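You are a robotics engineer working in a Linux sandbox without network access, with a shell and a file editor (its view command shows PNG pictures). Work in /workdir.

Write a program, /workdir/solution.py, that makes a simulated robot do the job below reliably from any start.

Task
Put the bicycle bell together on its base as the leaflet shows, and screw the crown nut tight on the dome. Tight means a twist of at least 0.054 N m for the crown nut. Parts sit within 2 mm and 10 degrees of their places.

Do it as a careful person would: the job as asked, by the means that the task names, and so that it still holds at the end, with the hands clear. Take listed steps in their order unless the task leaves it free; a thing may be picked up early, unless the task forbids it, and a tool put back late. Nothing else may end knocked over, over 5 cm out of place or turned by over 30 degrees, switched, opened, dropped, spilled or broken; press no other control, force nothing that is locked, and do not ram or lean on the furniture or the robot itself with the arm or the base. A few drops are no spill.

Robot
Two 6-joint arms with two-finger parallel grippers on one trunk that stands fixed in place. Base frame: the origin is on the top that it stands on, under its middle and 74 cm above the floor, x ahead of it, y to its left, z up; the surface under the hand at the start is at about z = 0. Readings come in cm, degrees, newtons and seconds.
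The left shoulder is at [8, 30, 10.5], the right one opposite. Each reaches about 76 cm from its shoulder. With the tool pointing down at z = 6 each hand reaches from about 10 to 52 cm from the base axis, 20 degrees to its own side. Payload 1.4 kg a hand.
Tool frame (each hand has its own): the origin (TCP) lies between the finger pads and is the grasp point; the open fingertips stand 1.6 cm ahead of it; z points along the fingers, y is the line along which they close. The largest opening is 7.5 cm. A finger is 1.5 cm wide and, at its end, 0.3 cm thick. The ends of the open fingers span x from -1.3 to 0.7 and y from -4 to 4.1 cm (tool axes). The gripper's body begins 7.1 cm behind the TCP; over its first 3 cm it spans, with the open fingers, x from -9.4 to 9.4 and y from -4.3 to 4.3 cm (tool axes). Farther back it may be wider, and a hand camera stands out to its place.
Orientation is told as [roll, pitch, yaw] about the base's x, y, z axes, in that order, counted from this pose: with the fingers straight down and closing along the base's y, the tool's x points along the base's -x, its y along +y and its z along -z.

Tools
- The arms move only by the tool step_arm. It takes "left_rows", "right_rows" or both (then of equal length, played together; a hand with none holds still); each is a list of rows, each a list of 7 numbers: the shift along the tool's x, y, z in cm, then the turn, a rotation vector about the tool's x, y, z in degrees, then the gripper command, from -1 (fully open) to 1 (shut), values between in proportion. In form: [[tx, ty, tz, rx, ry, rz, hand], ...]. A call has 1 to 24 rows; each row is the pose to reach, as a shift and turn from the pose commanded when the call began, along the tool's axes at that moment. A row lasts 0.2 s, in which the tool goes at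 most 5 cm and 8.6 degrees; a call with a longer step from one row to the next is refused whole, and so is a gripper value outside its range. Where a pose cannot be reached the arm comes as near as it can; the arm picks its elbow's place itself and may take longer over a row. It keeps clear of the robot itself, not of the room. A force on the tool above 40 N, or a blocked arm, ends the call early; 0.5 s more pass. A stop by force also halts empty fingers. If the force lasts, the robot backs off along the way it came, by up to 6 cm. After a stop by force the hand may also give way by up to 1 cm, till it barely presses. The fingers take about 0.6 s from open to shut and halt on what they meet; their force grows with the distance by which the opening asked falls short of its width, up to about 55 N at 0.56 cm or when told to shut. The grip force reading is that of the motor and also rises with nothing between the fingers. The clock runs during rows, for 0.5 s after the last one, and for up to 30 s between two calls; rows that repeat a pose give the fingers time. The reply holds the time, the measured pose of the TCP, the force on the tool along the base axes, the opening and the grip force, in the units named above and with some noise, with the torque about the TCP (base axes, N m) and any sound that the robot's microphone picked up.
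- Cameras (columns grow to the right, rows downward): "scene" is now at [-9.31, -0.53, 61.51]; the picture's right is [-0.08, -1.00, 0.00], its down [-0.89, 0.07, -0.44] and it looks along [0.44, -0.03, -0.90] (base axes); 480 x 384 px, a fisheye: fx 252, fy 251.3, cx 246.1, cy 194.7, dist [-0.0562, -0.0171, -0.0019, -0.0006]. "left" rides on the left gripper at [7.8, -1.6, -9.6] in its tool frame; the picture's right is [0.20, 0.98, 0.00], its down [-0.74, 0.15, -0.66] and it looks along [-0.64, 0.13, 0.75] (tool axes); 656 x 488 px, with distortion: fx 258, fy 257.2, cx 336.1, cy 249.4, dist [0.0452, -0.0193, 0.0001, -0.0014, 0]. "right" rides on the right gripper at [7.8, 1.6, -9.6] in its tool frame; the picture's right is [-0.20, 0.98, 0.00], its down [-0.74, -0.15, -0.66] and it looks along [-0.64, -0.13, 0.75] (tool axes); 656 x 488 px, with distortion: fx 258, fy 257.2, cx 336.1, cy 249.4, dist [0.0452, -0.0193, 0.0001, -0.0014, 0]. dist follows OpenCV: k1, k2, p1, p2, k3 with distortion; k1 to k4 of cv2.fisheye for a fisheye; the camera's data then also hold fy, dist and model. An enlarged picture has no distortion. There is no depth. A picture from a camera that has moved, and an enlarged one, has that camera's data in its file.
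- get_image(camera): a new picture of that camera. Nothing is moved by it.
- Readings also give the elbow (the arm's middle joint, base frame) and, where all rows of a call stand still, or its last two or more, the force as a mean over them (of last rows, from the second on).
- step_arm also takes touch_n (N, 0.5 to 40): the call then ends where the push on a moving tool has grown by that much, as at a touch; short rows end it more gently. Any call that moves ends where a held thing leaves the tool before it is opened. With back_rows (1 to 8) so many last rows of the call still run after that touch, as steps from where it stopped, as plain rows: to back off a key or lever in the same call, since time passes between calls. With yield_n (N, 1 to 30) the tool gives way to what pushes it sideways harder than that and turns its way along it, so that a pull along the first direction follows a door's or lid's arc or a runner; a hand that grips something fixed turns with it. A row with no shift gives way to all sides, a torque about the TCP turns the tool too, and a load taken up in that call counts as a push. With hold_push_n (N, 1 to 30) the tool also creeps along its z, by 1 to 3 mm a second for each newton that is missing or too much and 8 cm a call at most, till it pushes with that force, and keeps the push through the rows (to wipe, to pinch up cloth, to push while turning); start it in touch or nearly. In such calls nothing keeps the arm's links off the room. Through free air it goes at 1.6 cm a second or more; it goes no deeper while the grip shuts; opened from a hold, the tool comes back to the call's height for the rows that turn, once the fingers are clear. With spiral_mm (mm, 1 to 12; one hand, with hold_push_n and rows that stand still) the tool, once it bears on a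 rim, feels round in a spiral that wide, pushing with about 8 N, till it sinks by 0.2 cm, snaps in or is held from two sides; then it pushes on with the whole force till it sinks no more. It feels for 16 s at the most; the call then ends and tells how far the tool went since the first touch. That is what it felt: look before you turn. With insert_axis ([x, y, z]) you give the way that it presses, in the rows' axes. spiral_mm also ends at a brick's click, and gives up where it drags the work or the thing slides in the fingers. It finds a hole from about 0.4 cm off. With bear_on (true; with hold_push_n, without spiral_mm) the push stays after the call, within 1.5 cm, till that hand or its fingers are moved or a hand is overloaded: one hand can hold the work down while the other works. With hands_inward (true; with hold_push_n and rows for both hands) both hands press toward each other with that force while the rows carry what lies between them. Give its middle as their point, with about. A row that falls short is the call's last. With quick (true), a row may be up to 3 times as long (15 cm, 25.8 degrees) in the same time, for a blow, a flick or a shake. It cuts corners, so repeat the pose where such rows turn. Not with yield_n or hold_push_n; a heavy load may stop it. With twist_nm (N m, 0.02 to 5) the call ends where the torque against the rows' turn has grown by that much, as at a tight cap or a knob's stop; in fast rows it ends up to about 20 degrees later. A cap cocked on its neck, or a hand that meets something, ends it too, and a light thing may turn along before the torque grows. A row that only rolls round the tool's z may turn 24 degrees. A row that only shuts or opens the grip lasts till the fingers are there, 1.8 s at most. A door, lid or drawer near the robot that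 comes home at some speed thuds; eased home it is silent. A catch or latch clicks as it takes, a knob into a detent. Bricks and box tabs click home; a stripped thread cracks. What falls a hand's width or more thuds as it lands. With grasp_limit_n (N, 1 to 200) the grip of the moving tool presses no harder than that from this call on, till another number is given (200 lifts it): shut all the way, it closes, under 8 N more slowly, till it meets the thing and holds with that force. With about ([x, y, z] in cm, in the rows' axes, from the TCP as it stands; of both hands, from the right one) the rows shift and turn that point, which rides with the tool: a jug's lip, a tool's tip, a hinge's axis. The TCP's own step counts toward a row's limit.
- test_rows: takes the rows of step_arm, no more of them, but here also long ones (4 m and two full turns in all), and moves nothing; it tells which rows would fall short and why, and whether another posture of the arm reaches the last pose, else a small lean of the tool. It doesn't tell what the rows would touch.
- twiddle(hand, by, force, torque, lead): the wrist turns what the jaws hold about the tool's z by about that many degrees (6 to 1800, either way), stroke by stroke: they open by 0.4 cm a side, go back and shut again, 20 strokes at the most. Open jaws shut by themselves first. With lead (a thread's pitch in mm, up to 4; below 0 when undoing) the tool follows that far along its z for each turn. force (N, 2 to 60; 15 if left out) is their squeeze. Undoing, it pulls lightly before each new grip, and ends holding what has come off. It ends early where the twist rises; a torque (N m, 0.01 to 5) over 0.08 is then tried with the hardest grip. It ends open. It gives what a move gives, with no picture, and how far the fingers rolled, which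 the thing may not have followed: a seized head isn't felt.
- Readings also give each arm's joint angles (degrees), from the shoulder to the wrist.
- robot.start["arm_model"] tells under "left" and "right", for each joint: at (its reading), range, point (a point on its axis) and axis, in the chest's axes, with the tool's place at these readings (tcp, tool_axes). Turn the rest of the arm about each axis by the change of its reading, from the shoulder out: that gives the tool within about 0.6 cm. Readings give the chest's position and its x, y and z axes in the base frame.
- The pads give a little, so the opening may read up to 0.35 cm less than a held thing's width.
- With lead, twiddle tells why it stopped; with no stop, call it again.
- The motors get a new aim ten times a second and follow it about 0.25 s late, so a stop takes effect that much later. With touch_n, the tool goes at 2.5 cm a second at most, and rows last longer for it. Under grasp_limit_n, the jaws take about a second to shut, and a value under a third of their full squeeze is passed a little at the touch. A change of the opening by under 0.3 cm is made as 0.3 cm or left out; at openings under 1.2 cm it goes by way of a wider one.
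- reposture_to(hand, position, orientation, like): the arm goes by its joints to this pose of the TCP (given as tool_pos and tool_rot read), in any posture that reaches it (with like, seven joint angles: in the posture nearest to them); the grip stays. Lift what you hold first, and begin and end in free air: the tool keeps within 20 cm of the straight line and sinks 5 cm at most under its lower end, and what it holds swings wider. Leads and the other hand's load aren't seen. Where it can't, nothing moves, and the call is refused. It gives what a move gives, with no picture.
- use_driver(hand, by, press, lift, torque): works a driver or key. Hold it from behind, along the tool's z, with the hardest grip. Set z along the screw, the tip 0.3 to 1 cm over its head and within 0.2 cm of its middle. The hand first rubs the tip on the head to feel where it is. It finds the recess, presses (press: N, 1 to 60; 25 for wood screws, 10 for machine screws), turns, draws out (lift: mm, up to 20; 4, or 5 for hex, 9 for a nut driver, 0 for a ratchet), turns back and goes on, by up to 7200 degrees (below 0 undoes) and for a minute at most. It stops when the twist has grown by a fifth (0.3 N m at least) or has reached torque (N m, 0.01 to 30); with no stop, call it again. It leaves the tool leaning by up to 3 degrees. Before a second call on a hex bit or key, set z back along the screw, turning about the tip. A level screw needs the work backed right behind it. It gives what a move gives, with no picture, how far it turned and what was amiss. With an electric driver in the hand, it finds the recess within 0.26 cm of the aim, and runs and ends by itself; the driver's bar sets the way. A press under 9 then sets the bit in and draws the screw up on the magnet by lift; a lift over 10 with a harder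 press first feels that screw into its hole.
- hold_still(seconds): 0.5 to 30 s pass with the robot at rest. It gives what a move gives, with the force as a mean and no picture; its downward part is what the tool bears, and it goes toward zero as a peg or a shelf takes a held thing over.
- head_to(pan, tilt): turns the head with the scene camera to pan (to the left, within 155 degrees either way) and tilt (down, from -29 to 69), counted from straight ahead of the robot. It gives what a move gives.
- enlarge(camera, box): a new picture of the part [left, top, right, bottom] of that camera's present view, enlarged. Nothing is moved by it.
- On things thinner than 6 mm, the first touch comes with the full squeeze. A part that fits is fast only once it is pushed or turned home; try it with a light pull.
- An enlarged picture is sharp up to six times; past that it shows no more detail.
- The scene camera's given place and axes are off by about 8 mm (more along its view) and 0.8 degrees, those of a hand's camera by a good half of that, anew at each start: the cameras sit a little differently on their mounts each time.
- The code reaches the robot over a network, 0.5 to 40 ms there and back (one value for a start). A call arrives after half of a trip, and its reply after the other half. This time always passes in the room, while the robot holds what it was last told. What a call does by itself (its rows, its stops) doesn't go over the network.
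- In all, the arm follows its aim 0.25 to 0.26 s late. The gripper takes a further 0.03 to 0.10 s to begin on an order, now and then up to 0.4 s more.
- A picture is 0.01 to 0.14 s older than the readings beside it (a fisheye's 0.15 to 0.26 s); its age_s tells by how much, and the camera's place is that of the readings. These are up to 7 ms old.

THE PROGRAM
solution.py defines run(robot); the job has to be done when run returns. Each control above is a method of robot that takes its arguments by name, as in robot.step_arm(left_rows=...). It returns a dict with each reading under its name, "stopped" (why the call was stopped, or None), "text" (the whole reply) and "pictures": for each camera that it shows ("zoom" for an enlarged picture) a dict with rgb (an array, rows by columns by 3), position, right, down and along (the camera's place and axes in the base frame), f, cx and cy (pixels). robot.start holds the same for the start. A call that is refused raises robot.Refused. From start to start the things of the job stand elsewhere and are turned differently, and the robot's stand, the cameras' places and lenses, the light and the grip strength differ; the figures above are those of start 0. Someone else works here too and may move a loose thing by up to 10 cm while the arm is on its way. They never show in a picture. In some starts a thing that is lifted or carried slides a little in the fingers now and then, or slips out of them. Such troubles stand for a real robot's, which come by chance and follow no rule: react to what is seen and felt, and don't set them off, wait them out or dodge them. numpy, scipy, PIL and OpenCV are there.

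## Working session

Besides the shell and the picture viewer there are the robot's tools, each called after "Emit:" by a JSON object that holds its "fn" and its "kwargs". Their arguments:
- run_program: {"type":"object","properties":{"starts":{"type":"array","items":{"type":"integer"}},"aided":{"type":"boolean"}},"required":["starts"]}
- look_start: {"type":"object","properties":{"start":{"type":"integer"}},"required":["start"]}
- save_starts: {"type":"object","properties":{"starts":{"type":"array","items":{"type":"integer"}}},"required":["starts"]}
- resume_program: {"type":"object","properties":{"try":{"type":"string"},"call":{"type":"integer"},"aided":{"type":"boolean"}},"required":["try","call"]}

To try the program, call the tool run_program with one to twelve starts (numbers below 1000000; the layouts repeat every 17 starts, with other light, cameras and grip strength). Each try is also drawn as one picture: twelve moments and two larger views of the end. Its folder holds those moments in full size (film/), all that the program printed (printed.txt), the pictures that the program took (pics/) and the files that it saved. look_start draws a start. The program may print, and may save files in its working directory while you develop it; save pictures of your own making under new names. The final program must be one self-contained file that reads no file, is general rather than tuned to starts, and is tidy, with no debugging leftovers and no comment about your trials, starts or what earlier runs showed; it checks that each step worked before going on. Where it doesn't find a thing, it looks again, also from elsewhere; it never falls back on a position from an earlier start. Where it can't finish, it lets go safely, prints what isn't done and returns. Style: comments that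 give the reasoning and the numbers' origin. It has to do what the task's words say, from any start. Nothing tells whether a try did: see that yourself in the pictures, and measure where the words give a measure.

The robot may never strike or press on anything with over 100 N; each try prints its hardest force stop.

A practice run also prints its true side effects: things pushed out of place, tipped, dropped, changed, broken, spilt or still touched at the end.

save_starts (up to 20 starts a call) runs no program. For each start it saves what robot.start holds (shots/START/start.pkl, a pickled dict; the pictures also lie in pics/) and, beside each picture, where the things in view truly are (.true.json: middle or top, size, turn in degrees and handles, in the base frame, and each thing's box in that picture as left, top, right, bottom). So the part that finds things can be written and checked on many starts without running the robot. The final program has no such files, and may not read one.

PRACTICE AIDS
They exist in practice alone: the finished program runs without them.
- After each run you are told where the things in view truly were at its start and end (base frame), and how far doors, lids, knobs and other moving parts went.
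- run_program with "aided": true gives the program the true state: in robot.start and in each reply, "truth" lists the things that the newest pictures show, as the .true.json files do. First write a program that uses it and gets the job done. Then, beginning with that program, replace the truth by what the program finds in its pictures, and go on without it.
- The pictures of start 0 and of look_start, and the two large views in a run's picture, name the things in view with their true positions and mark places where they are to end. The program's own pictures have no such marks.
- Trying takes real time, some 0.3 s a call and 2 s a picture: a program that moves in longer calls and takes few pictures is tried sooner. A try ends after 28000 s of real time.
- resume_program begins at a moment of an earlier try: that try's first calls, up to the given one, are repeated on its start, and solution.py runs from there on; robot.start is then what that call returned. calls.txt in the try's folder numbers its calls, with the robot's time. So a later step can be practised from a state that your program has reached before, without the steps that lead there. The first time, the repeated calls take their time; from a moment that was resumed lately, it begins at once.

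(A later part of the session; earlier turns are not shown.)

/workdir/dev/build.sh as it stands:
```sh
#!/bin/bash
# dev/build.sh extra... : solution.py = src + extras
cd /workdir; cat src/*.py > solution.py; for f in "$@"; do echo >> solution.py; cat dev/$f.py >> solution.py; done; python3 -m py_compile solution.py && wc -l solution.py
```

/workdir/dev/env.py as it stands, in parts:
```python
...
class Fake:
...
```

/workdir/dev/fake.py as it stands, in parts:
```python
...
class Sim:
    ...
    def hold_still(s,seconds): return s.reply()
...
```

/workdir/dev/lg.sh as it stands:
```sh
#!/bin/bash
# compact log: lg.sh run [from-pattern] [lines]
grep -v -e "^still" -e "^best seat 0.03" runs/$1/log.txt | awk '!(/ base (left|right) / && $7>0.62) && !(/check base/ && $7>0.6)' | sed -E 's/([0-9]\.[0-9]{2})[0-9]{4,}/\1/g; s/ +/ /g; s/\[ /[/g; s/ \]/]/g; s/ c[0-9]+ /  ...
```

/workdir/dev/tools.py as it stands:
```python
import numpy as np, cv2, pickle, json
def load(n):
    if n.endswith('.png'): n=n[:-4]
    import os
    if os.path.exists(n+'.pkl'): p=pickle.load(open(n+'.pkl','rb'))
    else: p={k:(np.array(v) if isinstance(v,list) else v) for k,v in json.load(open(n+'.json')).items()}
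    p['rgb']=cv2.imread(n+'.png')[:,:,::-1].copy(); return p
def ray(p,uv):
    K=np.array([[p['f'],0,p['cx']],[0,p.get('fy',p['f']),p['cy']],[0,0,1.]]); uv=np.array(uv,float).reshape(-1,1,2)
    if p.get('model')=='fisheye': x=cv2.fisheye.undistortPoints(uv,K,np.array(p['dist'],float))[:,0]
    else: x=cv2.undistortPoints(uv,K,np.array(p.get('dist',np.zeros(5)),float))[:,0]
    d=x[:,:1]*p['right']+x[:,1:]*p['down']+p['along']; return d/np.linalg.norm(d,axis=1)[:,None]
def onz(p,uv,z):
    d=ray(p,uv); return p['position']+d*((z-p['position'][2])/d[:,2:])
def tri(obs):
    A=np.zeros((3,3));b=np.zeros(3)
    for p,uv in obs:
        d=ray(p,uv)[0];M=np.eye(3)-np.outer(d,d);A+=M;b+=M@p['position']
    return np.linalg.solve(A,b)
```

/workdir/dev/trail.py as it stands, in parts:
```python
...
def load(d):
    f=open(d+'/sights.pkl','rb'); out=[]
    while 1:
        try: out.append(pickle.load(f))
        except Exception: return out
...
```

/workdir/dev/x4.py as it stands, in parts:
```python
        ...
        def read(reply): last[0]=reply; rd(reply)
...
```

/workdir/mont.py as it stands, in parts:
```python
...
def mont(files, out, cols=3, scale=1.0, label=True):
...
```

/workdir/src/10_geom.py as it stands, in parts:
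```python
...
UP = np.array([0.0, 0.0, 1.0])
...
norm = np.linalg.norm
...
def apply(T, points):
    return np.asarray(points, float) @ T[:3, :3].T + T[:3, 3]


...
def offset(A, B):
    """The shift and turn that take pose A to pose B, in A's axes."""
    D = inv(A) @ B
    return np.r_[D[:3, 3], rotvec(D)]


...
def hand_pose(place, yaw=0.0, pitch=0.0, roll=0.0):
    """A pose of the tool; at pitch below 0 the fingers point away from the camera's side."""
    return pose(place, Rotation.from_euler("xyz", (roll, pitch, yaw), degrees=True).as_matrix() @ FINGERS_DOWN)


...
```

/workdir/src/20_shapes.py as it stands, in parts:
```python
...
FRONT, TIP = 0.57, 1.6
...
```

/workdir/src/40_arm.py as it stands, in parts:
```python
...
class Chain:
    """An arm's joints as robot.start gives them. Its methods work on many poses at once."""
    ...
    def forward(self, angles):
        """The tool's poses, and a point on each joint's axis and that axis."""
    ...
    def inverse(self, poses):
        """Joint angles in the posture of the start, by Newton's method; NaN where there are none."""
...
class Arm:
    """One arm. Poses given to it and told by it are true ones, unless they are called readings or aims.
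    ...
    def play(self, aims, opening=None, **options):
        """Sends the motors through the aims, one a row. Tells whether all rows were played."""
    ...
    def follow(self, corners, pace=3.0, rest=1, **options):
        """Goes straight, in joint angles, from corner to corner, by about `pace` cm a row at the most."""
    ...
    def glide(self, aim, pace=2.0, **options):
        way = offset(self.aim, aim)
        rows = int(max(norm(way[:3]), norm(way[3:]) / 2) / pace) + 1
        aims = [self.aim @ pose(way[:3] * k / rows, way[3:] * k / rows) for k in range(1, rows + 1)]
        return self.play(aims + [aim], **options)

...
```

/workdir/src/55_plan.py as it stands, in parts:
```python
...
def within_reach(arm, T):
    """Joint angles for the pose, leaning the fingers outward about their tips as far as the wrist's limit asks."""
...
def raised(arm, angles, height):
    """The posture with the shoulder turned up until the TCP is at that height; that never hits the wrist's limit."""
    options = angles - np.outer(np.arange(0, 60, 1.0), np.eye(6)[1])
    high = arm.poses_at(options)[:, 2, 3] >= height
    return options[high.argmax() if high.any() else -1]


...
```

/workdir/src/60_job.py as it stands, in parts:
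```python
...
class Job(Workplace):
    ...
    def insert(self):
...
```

```bash
cd /workdir && W=170 dev/lg.sh 020_start133 "PLAN double gear" 400 | grep -v "^#.* base " | awk '!(/^stopped/ && p ~ /^stopped/){print} {p=$0}' | head -130
```

```text
PLAN double gear left 3.16 [32.27 21.31 1.53] t0 [0. -0. 6.] [0. 0. -98.] [0. 0. 0.25]
#92 t288 part double gear sup 0.87 n 297 [0.15 0.26 -0.09 0.03 -0.01 0.14]
#93 t295 part double gear sup 0.88 n 288 [0.06 -0.1 -0.03 0.04 -0.01 -0.08]
#94 t302 part double gear sup 0.17 n 282 [-0.11 -0.26 -0.01 -0. -0. -2.13]
TROUBLE double gear the double gear isn't where it was seen
#96 t307 scan double gear 0.98 sup 0.69 n 189 [-0.7 11.91 -5.63 -178.92 -2.8 -3.38]
#97 t315 inspect double gear 1.58 t0 sup 0.82 n 294 [-0.08 0.19 -0.46 0.05 0. 1.23]
PLAN double gear left 3.16 [32.5 19.7 0.93] t0 [0. -0. 70.] [0. 0. -98.] [0. 0. 0.25]
#98 t318 part double gear sup 0.82 n 294 [0.23 0.02 -0.43 0.01 -0.03 0.13]
#99 t321 part double gear sup 0.80 n 295 [0.12 0.02 -0.19 0.01 -0.05 0.07]
#100 t327 part double gear sup 0.80 n 289 [0.05 0.04 -0.13 0.02 -0.06 0.04]
#101 t334 part double gear sup 0.80 n 287 [0. 0.04 -0.13 0.05 -0.05 -0.17]
#102 t341 part double gear sup 0.80 n 289 [0.04 0.03 -0.1 0.03 -0.02 -0.1]
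grasped 1.69 1.8 [-0.01 -0.24 -0.12 -0.06 0.15 0.2]
#105 t356 watch double gear sup 0.66 n 411 [-0.15 0.07 0.11 -0.52 1.6 -0.]
 at [-0.06 -0.21 -3.96] 1.57 in hand [-0.06 -0.02 0.1 -0.72 1.47 -0.1] lag [-0.03 0.07 0.04] [-0.2 0.1 0.3] 1.69
#108 t359 watch double gear sup 0.65 n 393 [0.12 -0.09 -0.04 0.26 -0.38 0.]
 at [0.07 0.07 -2.2] 0.31 in hand [0.02 0. -0.01 0.21 -0.47 0.17] lag [0.04 0.14 0.1] [1.1 -0.7 -0.4] 1.69
#111 t366 watch double gear sup 0.65 n 356 [-0.11 0.07 -0.02 0.23 0.65 -0.]
 at [-0.06 -0.12 -1.06] 0.37 in hand [-0.01 0. 0.01 0.16 0.63 -0.1] lag [0.11 -0.06 0.06] [1.8 -0.5 0.2] 1.69
#114 t372 watch double gear sup 0.63 n 358 [0.1 -0.07 -0.01 0.27 -0.48 0.]
 at [0.08 0.07 -1.06] 0.51 in hand [0.01 0. -0.01 0.25 -0.52 0.18] lag [-0.02 0.1 0.17] [-1.3 0.6 0.] 1.69
#117 t378 watch double gear sup 0.66 n 354 [-0.08 0.04 -0.03 -0.48 0.41 0.]
 at [-0.02 -0.08 -1.08] 0.81 in hand [-0.01 -0. 0.01 -0.51 0.48 -0.13] lag [0.05 -0.03 0.01] [1. -0.4 0.1] 1.69
#120 t384 watch double gear sup 0.68 n 360 [0.03 -0.02 0.01 0.38 -0.32 0.]
 at [0.06 -0.03 -1.05] 0.65 in hand [0.01 0. -0.01 0.34 -0.36 0.07] lag [-0.01 0.12 0.02] [0.7 -0.8 0.5] 1.69
#123 t385 watch double gear sup 0.66 n 356 [0. 0.01 0.01 0.12 -0.43 -0.]
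 at [0.01 0.03 -0.77] 1.19 in hand [0.01 -0. -0. 0.12 -0.43 -0.01] lag [-0.03 0.09 0.13] [-0.3 -0.6 0.8] 1.69
#126 t387 watch double gear sup 0.66 n 351 [-0.01 -0.02 0.01 -0.24 0.86 -0.]
 at [0.04 -0.02 -0.71] 0.38 in hand [-0.02 -0. 0.01 -0.26 0.83 -0.01] lag [-0.05 0.08 0.2] [0.8 -0.5 1.4] 1.69
#129 t388 watch double gear sup 0.66 n 328 [0.04 -0.02 -0.02 -0.34 -0.62 -0.]
 at [0.02 -0.01 -0.05] 0.74 in hand [0.02 -0. -0.01 -0.35 -0.66 0.06] lag [-0.05 0.11 0.14] [0.4 -0.3 1.2] 1.69
#132 t392 watch double gear sup 0.70 n 423 [-0.03 -0.05 -0.08 -4.78 4.06 0.]
FINAL double gear [-0.03 -0.05 -0.08 -4.78 4.06 0.] 0.70
TROUBLE double gear the double gear doesn't sit in its place
#135 t410 inspect double gear 1.36 t174 sup 0.83 n 235 [0.22 0.03 0.73 -174.29 -19.15 5.89]
#138 t415 watch double gear sup 0.73 n 101 [0.29 -0.02 0.29 0.67 1.3 -0.]
TROUBLE double gear no hand can take the double gear as it lies
#141 t440 inspect double gear 1.43 t6 sup 0.82 n 225 [-0.43 0.05 0.09 4.72 3.66 12.5]
#144 t444 watch double gear sup 0.67 n 278 [0.07 0.09 -0.11 0.4 -0.36 -0.]
TROUBLE double gear no hand can take the double gear as it lies
#147 t466 inspect double gear 0.34 t0 sup 0.52 n 111 [-0.13 -0.77 -0.03 -0. -0. 5.6]
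#148 t483 inspect double gear 0.00 t0 sup 0.00 n 0 [-17.86 58.97 7.17 0. 0. -0.69]
#150 t490 inspect double gear 0.91 t174 sup 0.74 n 195 [0.35 -1.58 0.03 -176.07 2.02 6.39]
#153 t495 watch double gear sup 0.73 n 469 [-0.06 -0.19 -0.25 0.66 -0.18 -0.]
PLAN double gear left -12.77 [33.38 6.43 7.99] t174 [-3. -9. -70.] TURN [-0.03 0. 0.57]
#156 t510 watch double gear sup 0.71 n 397 [0. 0.01 -0. 0.22 0.31 -0.]
#159 t512 watch double gear sup 0.68 n 275 [-0.18 0.02 0.16 -0.35 -0.68 -0.]
#162 t515 watch double gear sup 0.69 n 381 [0.17 -0.02 -0.16 0.18 0.53 0.]
#165 t522 watch double gear sup 0.68 n 253 [-0.09 0.02 0.1 0.82 0.75 0.]
#168 t530 watch double gear sup 0.67 n 301 [0.1 -0.01 -0.08 0.16 0.82 -0.]
grasped 1.69 1.8 [0.01 -0.05 -0.02 0.45 0.37 0.16]
lay down double gear [18.8 12.02 4.43] 109.53
TROUBLE double gear the left hand has no free way
lay down double gear [18.8 12.02 4.43] 109.53
lay down double gear [18.8 12.02 4.43] 109.53
lay down double gear [18.8 12.02 4.43] 109.53
#171 t556 inspect double gear 0.00 t0 sup 0.00 n 0 [-0.29 1.37 -0.04 0. 0. -0.69]
#172 t573 inspect double gear 0.00 t0 sup 0.00 n 0 [0.43 -42.71 7.17 0. 0. -0.69]
#174 t583 inspect double gear -0.16 t90 sup 0.30 n 155 [0.61 0. 0.81 -107.1 -26.86 103.4]
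#176 t594 inspect double gear 0.03 t90 sup 0.42 n 157 [-0.09 -0.47 1.03 -68.27 59.79 22.23]
#178 t598 inspect double gear -0.50 t90 sup 0.22 n 155 [0.34 -0.39 1.45 80.81 84.44 -114.48]
#180 t603 inspect double gear 0.20 t91 sup 0.99 n 12 [2.04 1.69 0.86 -39.84 81.79 -8.09]
#181 t615 inspect double gear 0.00 t0 sup 0.00 n 0 [38.42 -27.82 7.18 0. 0. -0.69]
#183 t628 inspect double gear 0.00 t0 sup 0.00 n 0 [2.5 -0.03 3.6 0. 0. -0.69]
#185 t639 inspect double gear 0.00 t0 sup 0.00 n 0 [-2.5 0.03 3.6 0. 0. -0.69]
#193 t682 inspect double gear 1.55 t0 sup 0.81 n 297 [0.01 -0.14 -0.34 0. 0. 3.46]
PLAN double gear left 3.15 [23.06 40.13 0.03] t0 [0. 0. 3.] [0. 0. -98.] [0. 0. 0.25]
#194 t687 part double gear sup 0.83 n 298 [0.17 0.12 -0.29 0.03 0.01 -0.16]
#195 t690 part double gear sup 0.83 n 288 [0.14 -0.02 -0.16 0.05 0.03 -0.22]
#196 t697 part double gear sup 0.84 n 286 [0.03 0.07 -0.03 0.03 0.02 0.03]
#197 t703 part double gear sup 0.83 n 285 [0.03 0.05 -0.03 0.04 -0. 0.02]
#198 t710 part double gear sup 0.83 n 291 [0.04 -0.09 -0.07 0.03 0.02 -0.18]
#199 t717 part double gear sup 0.83 n 287 [0.1 -0.01 -0.06 0.03 -0.02 -0.19]
#200 t724 part double gear sup 0.83 n 282 [-0.03 0.1 -0.08 0.03 0.01 0.06]
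#201 t730 part double gear sup 0.82 n 289 [0.08 -0.1 -0.06 -0. 0.01 -0.06]
#202 t737 part double gear sup 0.82 n 285 [0.01 0.14 -0.07 0.01 0.02 0.06]
#203 t744 part double gear sup 0.83 n 292 [0.08 -0.03 -0.08 0.02 0. -0.15]
grasped 1.69 1.8 [0.07 -0.04 -0.15 -0.07 -0.38 0.]
#206 t758 watch double gear sup 0.66 n 407 [-0.08 -0.05 0.09 -0.04 1.31 0.]
 at [-0.09 -0.09 -4.05] 1.97 in hand [-0.11 -0.01 0.12 -0.05 1.32 0.05] lag [0.13 -0.02 0.17] [0.8 -1.4 0.5] 1.69
#209 t760 watch double gear sup 0.64 n 383 [0.04 -0.02 0.01 -0.26 -0.1 -0.]
 at [0.02 -0.09 -2.31] 0.57 in hand [-0. -0.01 0. -0.3 -0.08 0.07] lag [0.07 0.23 0.03] [0.4 -1.3 0.1] 1.69
#212 t767 watch double gear sup 0.65 n 360 [-0.08 0.02 -0.03 0.67 0.22 -0.]
 at [0.01 -0.13 -1.03] 0.88 in hand [-0. 0.01 0. 0.66 0.25 -0.1] lag [0.02 0.07 -0.02] [1.4 -0.4 -0.2] 1.69
#215 t773 watch double gear sup 0.63 n 364 [0.02 0.01 0.01 -0.18 -0.43 -0.]
 at [-0.01 0.04 -1.06] 0.22 in hand [0.01 -0. -0.01 -0.25 -0.44 0.05] lag [0.13 0.09 0.16] [-0.7 0.2 0.] 1.69
#218 t775 watch double gear sup 0.64 n 352 [0.01 -0.04 0. -0.16 0.35 -0.]
 at [0.03 -0.04 -0.52] 0.37 in hand [-0.01 -0.01 0.01 -0.15 0.34 0.01] lag [0.14 0.12 0.04] [0.9 -1. 0.1] 1.69
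#221 t777 watch double gear sup 0.65 n 350 [0.02 -0.02 0.03 -0.05 -0.07 0.]
 at [0.02 -0.03 -0.27] 0.46 in hand [0. -0. 0. -0.07 -0.09 0.04] lag [0.15 0.15 0.16] [-0.5 -0.9 0.1] 1.69
#224 t778 watch double gear sup 0.65 n 338 [0.04 -0. 0. 0.06 -0.31 -0.]
 at [0.02 -0.03 -0.1] 0.38 in hand [0.01 0. -0. 0.04 -0.28 0.06] lag [0.13 0.21 0.14] [1. 0.1 0.7] 1.69
#227 t782 watch double gear sup 0.70 n 429 [-0.04 -0.05 -0.08 -4.91 3.67 -0.]
FINAL double gear [-0.04 -0.05 -0.08 -4.91 3.67 -0.] 0.70
TROUBLE double gear the double gear doesn't sit in its place
#230 t799 inspect double gear 1.43 t6 sup 0.83 n 224 [-0.07 0.24 -0.2 3.99 4.48 -0.7]
#233 t803 watch double gear sup 0.69 n 142 [-0.01 0.17 -0.22 1.12 -0.49 0.]
TROUBLE double gear no hand can take the double gear as it lies
#236 t827 inspect double gear 0.00 t0 sup 0.00 n 0 [-0.2 0.96 0.58 0. 0. -0.69]
#237 t843 inspect double gear 0.00 t0 sup 0.00 n 0 [-17.89 58.62 7.17 0. 0. -0.69]
#239 t850 inspect double gear 0.01 t90 sup 0.41 n 145 [-0.12 -0.46 1.02 -68.07 60.01 21.92]
#241 t855 inspect double gear 1.43 t6 sup 0.86 n 166 [0.23 -1.57 -0.79 3.25 4.45 -0.48]
#244 t860 watch double gear sup 0.75 n 440 [-0.01 0.24 0.2 0.75 0.09 0.]
PLAN double gear left 2.83 [33.32 6.5 7.12] t6 [-3. -5. -69.] [0. -10. -84.] [0.02 0. 0.33]
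#247 t875 watch double gear sup 0.68 n 406 [-0. 0.01 -0. -0.07 0.49 0.]
#250 t876 watch double gear sup 0.69 n 401 [0. -0. -0. -0.04 -0.15 -0.]
#253 t884 watch double gear sup 0.65 n 330 [-0.01 -0.01 -0.03 -0.8 1.44 0.]
#256 t891 watch double gear sup 0.64 n 343 [0. -0. 0. -0. -0.1 0.]
#259 t898 watch double gear sup 0.64 n 337 [-0. 0.01 -0. 0.24 0.32 0.]
#262 t905 watch double gear sup 0.65 n 337 [0. -0.01 -0. -0.34 -0.21 -0.]
#265 t912 watch double gear sup 0.63 n 344 [0. 0. -0. 0. -0. -0.]
#268 t919 watch double gear sup 0.63 n 345 [0. 0. -0. 0.21 -0.01 0.]
#271 t926 watch double gear sup 0.65 n 335 [-0.01 0. 0. 0.28 0.23 0.]
grasped 1.69 1.8 [0.09 0.01 -0.07 0.15 0.22 -0.03]
#274 t928 watch double gear sup 0.67 n 243 [0.05 -0. 0.13 -0.33 -0.33 -0.]
 at [0.06 -0.04 0.11] 7.91 in hand [0.03 -0. 0.18 -0.28 -0.39 -0.] lag [0.24 0.29 0.26] [0.4 1.3 3.9] 1.69
#277 t932 watch double gear sup 0.60 n 275 [-0.03 0.11 0.02 0.28 -0.81 0.]
#278 t932 watch double gear sup 0.61 n 275 [0.01 0. 0. 0.51 -0.24 0.]
 at [0.02 0.02 0.06] 0.30 in hand [0.03 -0. -0. 0.19 -0.81 -0.13] lag [0.29 0.26 0.19] [1.3 -0.8 4.] 1.69
#281 t945 watch double gear sup 0.69 n 401 [-0.06 -0.02 -0.08 -2.62 5.7 -0.]
FINAL double gear [-0.06 -0.02 -0.08 -2.62 5.7 -0.] 0.69
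TROUBLE double gear the double gear doesn't sit in its place
#284 t965 inspect double gear 1.44 t6 sup 0.83 n 223 [-0.07 0.24 -0.2 4.11 4.09 -0.57]
#287 t969 watch double gear sup 0.69 n 301 [0. 0.04 -0.05 0.11 0.05 0.]
TROUBLE double gear no hand can take the double gear as it lies
```

```bash
cd /workdir && ls runs/020_start133 | grep -v "^n[0-9]" ; ls runs/020_start133/n13* runs/020_start133/n22* runs/020_start133/n28*; for r in 119 120 121 122 123 125 126 130 132 133; do echo == $r; grep "FINAL double\|EARLIER double" runs/020_start$r/log.txt | sed -E 's/ +/ /g' | cut -c1-90; done
```

```text
calls.txt
film
film.png
log.txt
pics
printed.txt
sights.pkl
solution.py
runs/020_start133/n132.pkl
runs/020_start133/n132_0.jpg
runs/020_start133/n132_1.jpg
runs/020_start133/n135.pkl
runs/020_start133/n135_0.jpg
runs/020_start133/n221.pkl
runs/020_start133/n221_0.jpg
runs/020_start133/n221_1.jpg
runs/020_start133/n224.pkl
runs/020_start133/n224_0.jpg
runs/020_start133/n224_1.jpg
runs/020_start133/n281.pkl
runs/020_start133/n281_0.jpg
runs/020_start133/n281_1.jpg
runs/020_start133/n284.pkl
runs/020_start133/n284_0.jpg
runs/020_start133/n287.pkl
runs/020_start133/n287_0.jpg
runs/020_start133/n287_1.jpg
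== 119
FINAL double gear [ 0.18 -0.04 -0.34 0.14 -0.62 -0. ] 0.7497831238610895
EARLIER double gear [-0. 0.02 -0.01 0.66 1.64 0. ] 0.6993264509473518
EARLIER double gear [-0.02 0.02 0.02 0.29 -0.14 0. ] 0.7268366812268963
EARLIER double gear [-0.03 0.01 0.02 -1.27 1.38 0. ] 0.6733413259209413
EARLIER double gear [-0.02 0.02 0.03 0.52 0.8 -0. ] 0.6711033618590129
== 120
FINAL double gear [-0.02 -0.01 0.01 -0.03 0.64 0. ] 0.6798145024696371
EARLIER double gear [-0.01 -0.01 0.02 0.31 -0.5 -0. ] 0.664135211375188
EARLIER double gear [-0.02 0.02 0.03 1.36 -0.04 -0. ] 0.6842944059978708
EARLIER double gear [-0.01 0.01 -0.01 1.13 1.2 -0. ] 0.664768109953809
EARLIER double gear [-0.02 0.01 0.03 0.97 -0.01 -0. ] 0.6559010858966597
== 121
FINAL double gear [-0.02 0.01 0.02 0.25 0.45 -0. ] 0.7059713607356704
EARLIER double gear [ 0.01 -0.02 0.01 0.67 -0.54 0. ] 0.6954511883249054
EARLIER double gear [ 0.01 0. 0.03 1.3 0.01 -0. ] 0.6681827196830074
EARLIER double gear [ 0.02 -0. 0. 1.15 0.24 0. ] 0.6769612138179337
EARLIER double gear [ 0.01 -0. 0.03 0.78 0.18 0. ] 0.667102248788563
== 122
FINAL double gear [ 0.01 -0.01 0.01 0.08 0.71 -0. ] 0.6959374247392384
EARLIER double gear [ 0.02 -0.01 0.02 0.76 -0.03 0. ] 0.6837110227569246
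EARLIER double gear [ 0.01 0.02 0.03 1.07 0.53 -0. ] 0.6925307352103627
EARLIER double gear [ 0.12 0. -0.26 0.29 -0.8 -0. ] 0.7945365599841113
EARLIER double gear [-0.02 0. 0.03 -0.71 1. 0. ] 0.692429717338488
== 123
FINAL double gear [ 0.16 -0.03 -0.25 0.22 0.1 0. ] 0.7046672944827742
== 125
FINAL double gear [ 0.14 -0.03 -0.23 0.38 0.15 0. ] 0.6801834995098116
EARLIER double gear [-0.02 0.02 0.03 -0.12 1.49 0. ] 0.6978776215070548
EARLIER double gear [-0.03 0.02 0.03 0.2 1.56 -0. ] 0.6806166942679814
EARLIER double gear [-0.02 0.02 -0.01 -1.59 1.57 -0. ] 0.6891134258413639
== 126
FINAL double gear [-0.01 -0. 0.01 0.04 0.57 0. ] 0.6966367643120337
EARLIER double gear [-0.03 0.01 0.03 0.33 1.15 0. ] 0.7097430021275254
== 130
FINAL double gear [ 0. -0.02 0.02 -0.19 0.48 -0. ] 0.7253027163739781
== 132
FINAL double gear [-0.02 0.02 0.01 0.51 0.84 0. ] 0.7390852919932566
EARLIER double gear [-0.02 -0.01 0.02 0.2 0.72 0. ] 0.7521033131486807
EARLIER double gear [-0.01 -0.03 0.01 0.03 0.58 -0. ] 0.7296185146570846
EARLIER double gear [-0.02 -0.03 0.03 -0.04 1.22 -0. ] 0.7685339126778994
EARLIER double gear [-0. -0.04 0.04 -1.5 0.35 0. ] 0.6908356007491946
== 133
FINAL double gear [-0.03 -0.05 -0.08 -4.78 4.06 0. ] 0.7010547493112391
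FINAL double gear [-0.04 -0.05 -0.08 -4.91 3.67 -0. ] 0.7030217285847798
FINAL double gear [-0.06 -0.02 -0.08 -2.62 5.7 -0. ] 0.6945633812580575
```

```bash
cd /workdir && python3 -c "
from mont import mont
d='runs/020_start133/'
mont([d+'n132_0.jpg',d+'n132_1.jpg',d+'n135_0.jpg',d+'n284_0.jpg'],'pics/m.png',2)"; cat dev/env.py; cat mont.py
```

```text
import sys,glob,pickle,json,time,os; sys.path.insert(0,'/workdir')
from mont import mont
for f in sorted(glob.glob('/workdir/src/*.py')): exec(compile(open(f).read(),f,'exec'))
exec(open('/workdir/dev/tools.py').read()); exec(open('/workdir/dev/calib2.py').read())
np.set_printoptions(precision=3,suppress=True,linewidth=170)
def P_(n,camera=None):
    p=load(n)
    if 'dist' in p and p.get('model')!='fisheye':
        K=np.array([[p['f'],0,p['cx']],[0,p['fy'],p['cy']],[0,0,1.]]); p['rgb']=cv2.undistort(p['rgb'],K,np.array(p['dist'],float))
    return Picture(p,camera_pose(p) if camera is None else camera)
class Fake:
    def __init__(s,st): s.start=pickle.load(open(f'/workdir/shots/{st}/start.pkl','rb'))
_small={}
def noted(run,n):
    """pictures of note n of a run, with the cameras as the program had them"""
    cams,name,T,T0=pickle.load(open(f'{run}/n{n:03d}.pkl','rb'))[:4]
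    if run not in _small:
        fs=sorted(glob.glob(run+'/pics/*_zoom.png')); _small[run]=(fs,np.array([cv2.resize((cv2.imread(f)/255.)**.7,(40,30),interpolation=cv2.INTER_AREA).ravel() if cv2.imread(f) is not None else 0 for f in fs]))
    fs,S=_small[run]; out=[]
    for k,c in enumerate(cams):
        im=cv2.resize(cv2.imread(f'{run}/n{n:03d}_{k}.jpg')/255.,(40,30),interpolation=cv2.INTER_AREA).ravel()
        out.append(P_(fs[np.abs(S-im).sum(1).argmin()],c[0]))
    return out,T,T0
SURVEY=sorted(glob.glob('/workdir/runs/019_start*'))
def survey(d):
    out,TR=pickle.load(open(d+'/survey.pkl','rb')); pics=[]
    for n,(kind,data,cam) in enumerate(out):
        data=dict(data,rgb=cv2.imread(f'{d}/s{n:02d}.png')[:,:,::-1]); p=Picture(data,cam); p.kind=kind; p.data=data; pics.append(p)
    st=int(d.split('start')[1])%17
    for c in('scene','left','right'):
        for x in json.load(open(f'/workdir/shots/{st}/pics/000_{c}.true.json'))['things']: TR.setdefault(x['name'],x)
    b=TR['bell base']['centre']; return pics,TR,level(b[0],b[1],7.2)
def true_poses(TR,W):
    def tp(n,z):
        x=TR.get(n); return None if x is None else level(x['centre'][0],x['centre'][1],x['centre'][2]-z,x['yaw'])
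    return [W@level(6.5,13.5,-5.5),tp('lever spring',.3),W@level(-1,13.5,-5.7),W@level(-1,8.5,-5.5),tp('rotor arm',.95),W@level(-6.2,-8.5,-5.5),W@level(-6.2,-13.5,-5.5),tp('bell dome',1.07),tp('crown nut',.5)]
import sys, cv2, numpy as np
def mont(files, out, cols=3, scale=1.0, label=True):
    ims=[cv2.imread(f) if isinstance(f,str) else f for f in files]
    if scale!=1: ims=[cv2.resize(i,None,fx=scale,fy=scale,interpolation=cv2.INTER_AREA if scale<1 else cv2.INTER_CUBIC) for i in ims]
    h=max(i.shape[0] for i in ims); w=max(i.shape[1] for i in ims)
    rows=(len(ims)+cols-1)//cols
    M=np.zeros((rows*h,cols*w,3),np.uint8)
    for k,i in enumerate(ims):
        r,c=divmod(k,cols); M[r*h:r*h+i.shape[0],c*w:c*w+i.shape[1]]=i
        if label and isinstance(files[k],str): cv2.putText(M,'/'.join(files[k].split('/')[-2:])[-40:],(c*w+3,r*h+12),0,0.4,(0,255,255),1)
    cv2.imwrite(out,M)
if __name__=='__main__':
    mont(sys.argv[4:],sys.argv[1],int(sys.argv[2]),float(sys.argv[3]))
```

View /workdir/pics/m.png

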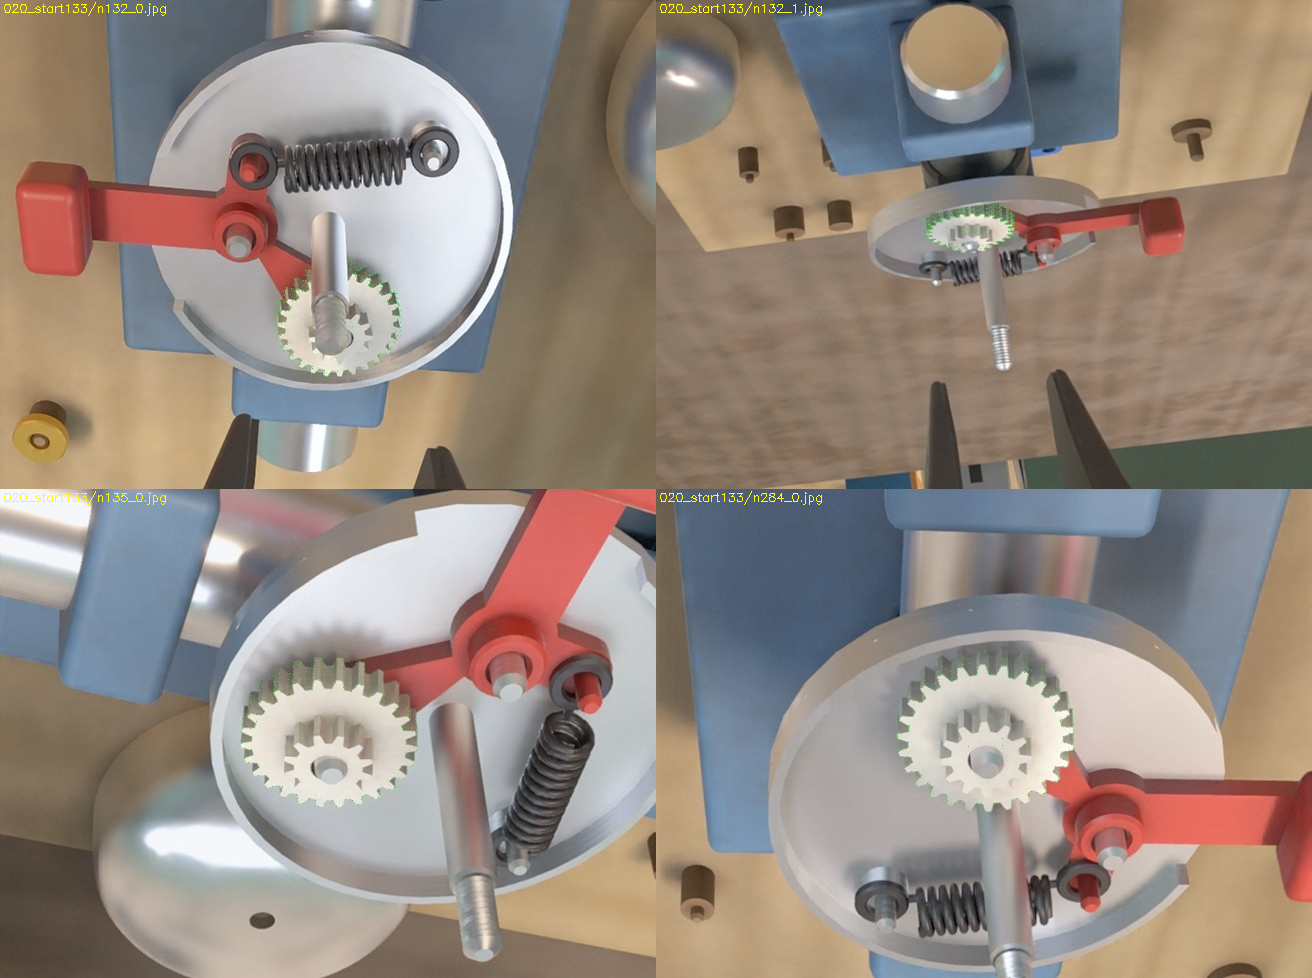

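```bash
cd /workdir && python3 -c "
from mont import mont
d='runs/020_start133/'
mont([d+'n092_0.jpg',d+'n093_0.jpg',d+'n094_0.jpg',d+'n097_0.jpg'],'pics/m.png',2)"; grep -n "" runs/020_start133/calls.txt | awk -F'[ :]' '1' | sed -n '1,3p'; awk '{for(i=1;i<=NF;i++) if($i ~ /^2(9[0-9])\.|^30[0-2]\./){print; break}}' runs/020_start133/calls.txt | cut -c1-200 | head -40
```

```text
1:1 2.0 s head_to
2:2 2.0 s get_image
3:3 2.1 s enlarge
271 290.3 s step_arm
272 291.2 s step_arm
273 292.1 s step_arm
274 293.1 s step_arm
275 294.0 s step_arm
276 294.9 s step_arm
277 295.0 s enlarge
278 296.0 s step_arm
279 296.9 s step_arm
280 297.9 s step_arm
281 298.8 s step_arm
282 299.7 s step_arm
283 300.7 s step_arm
284 301.6 s step_arm
285 301.6 s enlarge
286 302.9 s step_arm
```

View /workdir/pics/m.png

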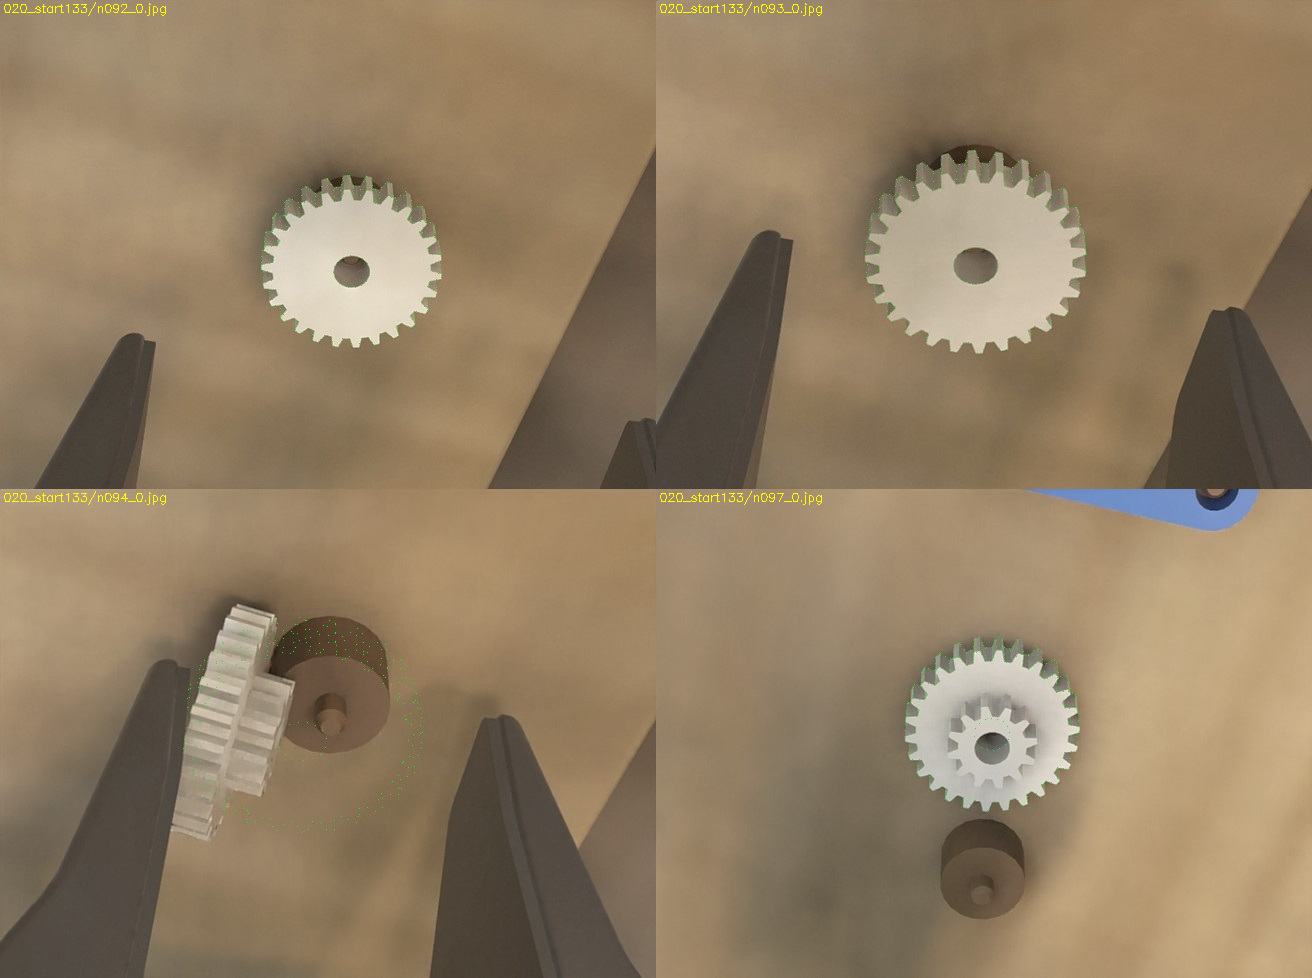

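```bash
cd /workdir && cat dev/trail.py; python3 dev/trail.py 020_start133 286 303 2>&1 | cut -c1-200
```

```text
import pickle,sys,numpy as np
np.set_printoptions(precision=1,suppress=True,linewidth=200)
def load(d):
    f=open(d+'/sights.pkl','rb'); out=[]
    while 1:
        try: out.append(pickle.load(f))
        except Exception: return out
if __name__=='__main__':
    a,b=map(float,sys.argv[2:4])
    for s in load(sys.argv[1]):
        for side,ang,t in s[7][1:]:
            if a<=t<=b: print(t,side,ang)
Traceback (most recent call last):
  File "/workdir/dev/trail.py", line 10, in <module>
    for s in load(sys.argv[1]):
             ~~~~^^^^^^^^^^^^^
  File "/workdir/dev/trail.py", line 4, in load
    f=open(d+'/sights.pkl','rb'); out=[]
FileNotFoundError: [Errno 2] No such file or directory: '020_start133/sights.pkl'
```

```bash
cd /workdir && cat > dev/trail2.py <<'E'
exec(open('/workdir/dev/env.py').read())
sys.path.insert(0,'/workdir/dev'); import trail
np.set_printoptions(precision=2,suppress=True,linewidth=200)
run=sys.argv[1]; a,b=map(float,sys.argv[2:4]); st=int(run.split('start')[1])%17
start=Fake(st).start; ch={s:Chain(start,s) for s in('left','right')}; last={}
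for s in trail.load('runs/'+run):
    for side,ang,t in s[7][1:]:
        if a<=t<=b:
            T=ch[side].forward(ang)[0][0]; tip=apply(T,TIP*UP)
            print(t,side,ang,'tip',tip,'d',tip-last.get(side,tip)); last[side]=tip
E
python3 dev/trail2.py 020_start133 286 303 | cut -c1-200; echo;  python3 dev/trail2.py 020_start133 690 745 | cut -c1-200
```

```text
288.1 left [ 15.44  13.1  104.02  65.77  92.87  20.56] tip [31.98 22.17  4.94] d [0. 0. 0.]
289.4 left [ 14.78  13.97 107.26  61.53  92.93  20.  ] tip [32.04 22.54  3.09] d [ 0.05  0.37 -1.85]
290.3 left [ 15.09  14.11 107.58  60.4   92.21  20.2 ] tip [32.23 22.08  2.83] d [ 0.19 -0.45 -0.26]
291.2 left [ 15.05  14.18 107.52  60.35  91.79  20.45] tip [32.25 21.94  2.82] d [ 0.02 -0.14 -0.01]
292.1 left [ 15.05  14.18 107.52  60.35  91.79  20.45] tip [32.25 21.94  2.82] d [0. 0. 0.]
293.1 left [ 15.05  14.18 107.52  60.35  91.79  20.45] tip [32.25 21.94  2.82] d [0. 0. 0.]
294.0 left [ 14.95  14.13 107.59  60.34  91.79  20.46] tip [32.24 21.99  2.82] d [-0.01  0.05  0.  ]
294.9 left [ 15.01  13.98 107.8   60.28  91.79  20.51] tip [32.16 21.98  2.81] d [-0.08 -0.01 -0.01]
296.0 left [ 15.19  14.85 108.83  59.27  93.06  20.51] tip [31.96 22.36  1.98] d [-0.19  0.38 -0.83]
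296.9 left [ 15.18  15.21 108.98  58.    92.17  20.49] tip [32.3  21.98  1.67] d [ 0.33 -0.38 -0.31]
297.9 left [ 15.15  14.8  109.5   57.47  91.58  20.45] tip [32.24 21.83  1.65] d [-0.05 -0.16 -0.02]
298.8 left [ 15.06  14.82 109.42  57.52  91.59  20.37] tip [32.27 21.87  1.67] d [0.03 0.04 0.02]
299.7 left [ 14.92  14.85 109.48  57.3   91.53  20.32] tip [32.35 21.9   1.62] d [ 0.07  0.04 -0.05]
300.7 left [ 15.32  14.98 109.35  57.44  91.9   20.33] tip [32.32 21.83  1.61] d [-0.03 -0.07 -0.01]
301.6 left [ 15.32  14.99 109.36  57.42  91.9   20.33] tip [32.32 21.83  1.6 ] d [-0.   -0.   -0.01]
302.9 left [ 15.32  14.99 109.36  57.42  91.9   20.33] tip [32.32 21.83  1.6 ] d [0. 0. 0.]

690.0 left [-24.3   -1.34 129.65  54.03  92.54 -21.59] tip [22.51 40.11  1.06] d [0. 0. 0.]
691.1 left [-24.48  -0.88 131.01  51.98  92.79 -21.87] tip [22.41 40.24  0.33] d [-0.1   0.13 -0.73]
692.0 left [-23.95  -0.28 130.88  51.69  92.93 -21.34] tip [22.59 40.13  0.17] d [ 0.17 -0.11 -0.16]
693.0 left [-23.95  -0.24 130.76  51.78  92.62 -21.45] tip [22.65 40.06  0.19] d [ 0.06 -0.07  0.02]
693.9 left [-23.91  -0.25 130.79  51.76  92.62 -21.4 ] tip [22.65 40.04  0.18] d [ 0.   -0.02 -0.01]
694.8 left [-23.91  -0.25 130.79  51.76  92.62 -21.4 ] tip [22.65 40.04  0.18] d [0. 0. 0.]
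695.8 left [-24.06  -0.23 130.79  51.73  92.62 -21.45] tip [22.63 40.09  0.17] d [-0.02  0.05 -0.01]
696.7 left [-24.06  -0.23 130.79  51.73  92.62 -21.45] tip [22.63 40.09  0.17] d [0. 0. 0.]
697.8 left [-23.81  -0.67 131.07  51.73  93.08 -21.32] tip [22.53 40.1   0.24] d [-0.1   0.01  0.07]
698.7 left [-24.66  -0.55 131.09  51.42  92.39 -21.56] tip [22.56 40.21  0.14] d [ 0.03  0.1  -0.1 ]
699.6 left [-24.21  -0.01 130.65  51.87  92.61 -21.7 ] tip [22.6  40.15  0.16] d [ 0.03 -0.06  0.02]
700.6 left [-24.21  -0.01 130.65  51.87  92.61 -21.7 ] tip [22.6  40.15  0.16] d [0. 0. 0.]
701.5 left [-24.46   0.08 130.53  52.02  92.57 -21.95] tip [22.55 40.22  0.18] d [-0.04  0.08  0.02]
702.4 left [-24.35   0.19 130.45  52.08  92.61 -21.94] tip [22.57 40.2   0.18] d [ 0.02 -0.02  0.  ]
703.4 left [-24.46  -0.9  131.19  51.2   92.44 -22.07] tip [22.67 40.24  0.2 ] d [0.1  0.04 0.02]
704.4 left [-24.66  -0.82 130.98  51.78  92.94 -21.87] tip [22.45 40.37  0.31] d [-0.23  0.13  0.11]
705.4 left [-24.5   -0.31 130.9   51.56  92.69 -21.79] tip [22.56 40.27  0.15] d [ 0.12 -0.1  -0.16]
706.3 left [-24.1   -0.36 130.9   51.58  92.78 -21.59] tip [22.62 40.17  0.17] d [ 0.06 -0.11  0.02]
707.2 left [-24.12   0.06 130.53  51.75  92.76 -21.61] tip [22.7  40.2   0.17] d [0.07 0.04 0.  ]
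708.2 left [-24.19  -0.05 130.67  51.6   92.81 -21.58] tip [22.68 40.24  0.15] d [-0.02  0.03 -0.02]
709.1 left [-24.11  -0.47 130.96  51.63  92.78 -21.61] tip [22.58 40.16  0.19] d [-0.1  -0.08  0.04]
710.0 left [-24.11  -0.35 130.84  51.63  92.78 -21.61] tip [22.63 40.18  0.19] d [0.05 0.02 0.  ]
711.3 left [-24.16  -0.71 130.88  51.81  93.15 -21.56] tip [22.54 40.28  0.32] d [-0.09  0.1   0.13]
712.2 left [-24.26  -0.32 130.94  51.73  92.76 -21.55] tip [22.51 40.16  0.16] d [-0.04 -0.11 -0.16]
713.2 left [-24.13  -0.35 130.91  51.79  92.75 -21.52] tip [22.53 40.12  0.18] d [ 0.02 -0.04  0.02]
714.1 left [-24.17  -0.06 130.7   51.93  92.74 -21.56] tip [22.54 40.14  0.17] d [ 0.01  0.02 -0.01]
715.0 left [-24.03  -0.63 131.15  51.52  92.74 -21.53] tip [22.57 40.1   0.17] d [ 0.02 -0.04 -0.  ]
716.0 left [-23.88  -0.54 131.1   51.53  92.87 -21.48] tip [22.58 40.09  0.16] d [ 0.02 -0.01 -0.01]
716.9 left [-23.88  -0.54 131.1   51.53  92.87 -21.48] tip [22.58 40.09  0.16] d [0. 0. 0.]
718.0 left [-24.21  -0.57 130.96  51.8   92.9  -21.51] tip [22.5  40.19  0.24] d [-0.08  0.1   0.08]
718.9 left [-23.93  -0.11 130.78  51.62  92.93 -21.22] tip [22.65 40.14  0.14] d [ 0.15 -0.05 -0.1 ]
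719.8 left [-23.65  -0.17 130.69  51.66  92.98 -20.95] tip [22.74 40.07  0.19] d [ 0.09 -0.07  0.05]
720.8 left [-23.74  -0.01 130.64  51.68  92.92 -21.04] tip [22.73 40.09  0.16] d [-0.01  0.02 -0.03]
721.7 left [-23.74  -0.01 130.64  51.68  92.92 -21.04] tip [22.73 40.09  0.16] d [0. 0. 0.]
722.6 left [-23.86  -0.12 130.77  51.53  92.98 -20.96] tip [22.7  40.13  0.14] d [-0.03  0.04 -0.02]
723.6 left [-23.93  -0.55 131.1   51.24  92.84 -21.33] tip [22.7  40.14  0.14] d [ 0.    0.01 -0.  ]
724.6 left [-24.26  -0.51 130.9   51.65  92.97 -21.67] tip [22.56 40.27  0.23] d [-0.14  0.13  0.09]
725.6 left [-24.2   -0.26 130.86  51.54  93.   -21.7 ] tip [22.6  40.28  0.16] d [ 0.04  0.01 -0.07]
726.5 left [-23.97  -0.24 130.85  51.57  93.22 -21.48] tip [22.61 40.26  0.17] d [ 0.01 -0.02  0.01]
727.4 left [-24.13  -0.65 131.15  51.29  93.07 -21.54] tip [22.6  40.27  0.17] d [-0.01  0.01 -0.  ]
728.4 left [-24.21  -0.53 131.05  51.43  92.93 -21.71] tip [22.59 40.25  0.17] d [-0.01 -0.02 -0.  ]
729.3 left [-24.02  -0.42 130.97  51.5   92.96 -21.63] tip [22.61 40.2   0.17] d [ 0.03 -0.05  0.  ]
730.2 left [-24.03  -0.44 130.99  51.5   92.96 -21.64] tip [22.6  40.2   0.17] d [-0.01 -0.   -0.  ]
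731.3 left [-24.19  -0.55 130.92  51.75  93.09 -21.39] tip [22.52 40.24  0.25] d [-0.08  0.04  0.08]
732.2 left [-23.84  -0.24 130.94  51.52  93.11 -21.14] tip [22.61 40.14  0.13] d [ 0.09 -0.1  -0.12]
733.2 left [-23.87  -0.43 131.11  51.36  93.04 -21.17] tip [22.61 40.13  0.12] d [ 0.01 -0.01 -0.01]
734.1 left [-24.04  -0.61 131.26  51.24  92.81 -21.94] tip [22.6  40.17  0.11] d [-0.01  0.04 -0.01]
735.0 left [-24.08  -0.26 130.93  51.57  92.73 -21.87] tip [22.6  40.15  0.13] d [ 0.   -0.02  0.02]
736.0 left [-23.61  -0.39 130.9   51.68  92.36 -21.3 ] tip [22.73 39.87  0.17] d [ 0.13 -0.29  0.04]
736.9 left [-24.03  -0.28 130.81  51.69  92.27 -21.42] tip [22.7  39.98  0.16] d [-0.03  0.12 -0.01]
738.0 left [-24.27  -0.79 131.13  51.62  92.92 -21.47] tip [22.5  40.21  0.24] d [-0.2   0.23  0.08]
738.9 left [-24.28  -0.18 130.81  51.75  92.98 -21.58] tip [22.53 40.26  0.17] d [ 0.03  0.05 -0.07]
739.8 left [-24.27  -0.11 130.73  51.79  92.89 -21.56] tip [22.56 40.24  0.17] d [ 0.03 -0.02 -0.  ]
740.8 left [-24.29  -0.1  130.72  51.79  92.89 -21.59] tip [22.56 40.25  0.17] d [-0.    0.01 -0.  ]
741.7 left [-24.01  -0.12 130.82  51.67  92.98 -21.5 ] tip [22.59 40.18  0.14] d [ 0.03 -0.07 -0.03]
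742.6 left [-24.07  -0.14 130.84  51.67  92.98 -21.57] tip [22.57 40.2   0.14] d [-0.02  0.02 -0.  ]
743.6 left [-24.07  -0.14 130.84  51.67  92.98 -21.57] tip [22.57 40.2   0.14] d [0. 0. 0.]
```

```bash
cd /workdir && cat > dev/x5.py <<'E'
import pickle
def run(robot):
    rng=np.random.default_rng(1); out=[]
    for side,places in (('left',[(33,20,6),(22,8,12),(40,12,5)]),('right',[(33,-5,14),(20,-20,5)])):
        arm=Arm(robot,side)
        for p in places:
            q0=within_reach(arm,hand_pose(p,0,-5))
            arm.follow([raised(arm,arm.angles,20),raised(arm,q0,20),q0]); out.append((side,p,q0.copy(),arm.angles.copy(),arm.force,0))
            q=q0.copy()
            for k in range(36):
                size=(0.25,0.6,1.5)[k%3]
                q=q+rng.normal(size=6)*size; q=q0+np.clip(q-q0,-3,3); q=np.clip(q,arm.chain.limits[:,0]+1,arm.chain.limits[:,1]-12*np.eye(6)[3]-1)
                a=arm.chain.forward(q)[0][0]
                n=1 if k<18 else 2
                arm.glide(a,pace=2.0) if n==2 else arm.play([a]) if norm(offset(arm.aim,a)[3:])<8 and norm(offset(arm.aim,a)[:3])<4.5 else arm.glide(a)
                out.append((side,p,q.copy(),arm.angles.copy(),arm.force,n))
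                if k%6==5:
                    arm.read(robot.hold_still(seconds=1.5)); out.append((side,p,q.copy(),arm.angles.copy(),arm.force,9))
        arm.follow([raised(arm,arm.angles,20),arm.chain.inverse(hand_pose((24,40*arm.outward,14)))[0]])
    pickle.dump(out,open('fr.pkl','wb'))
E
dev/build.sh x5
```

```text
2157 solution.py
```

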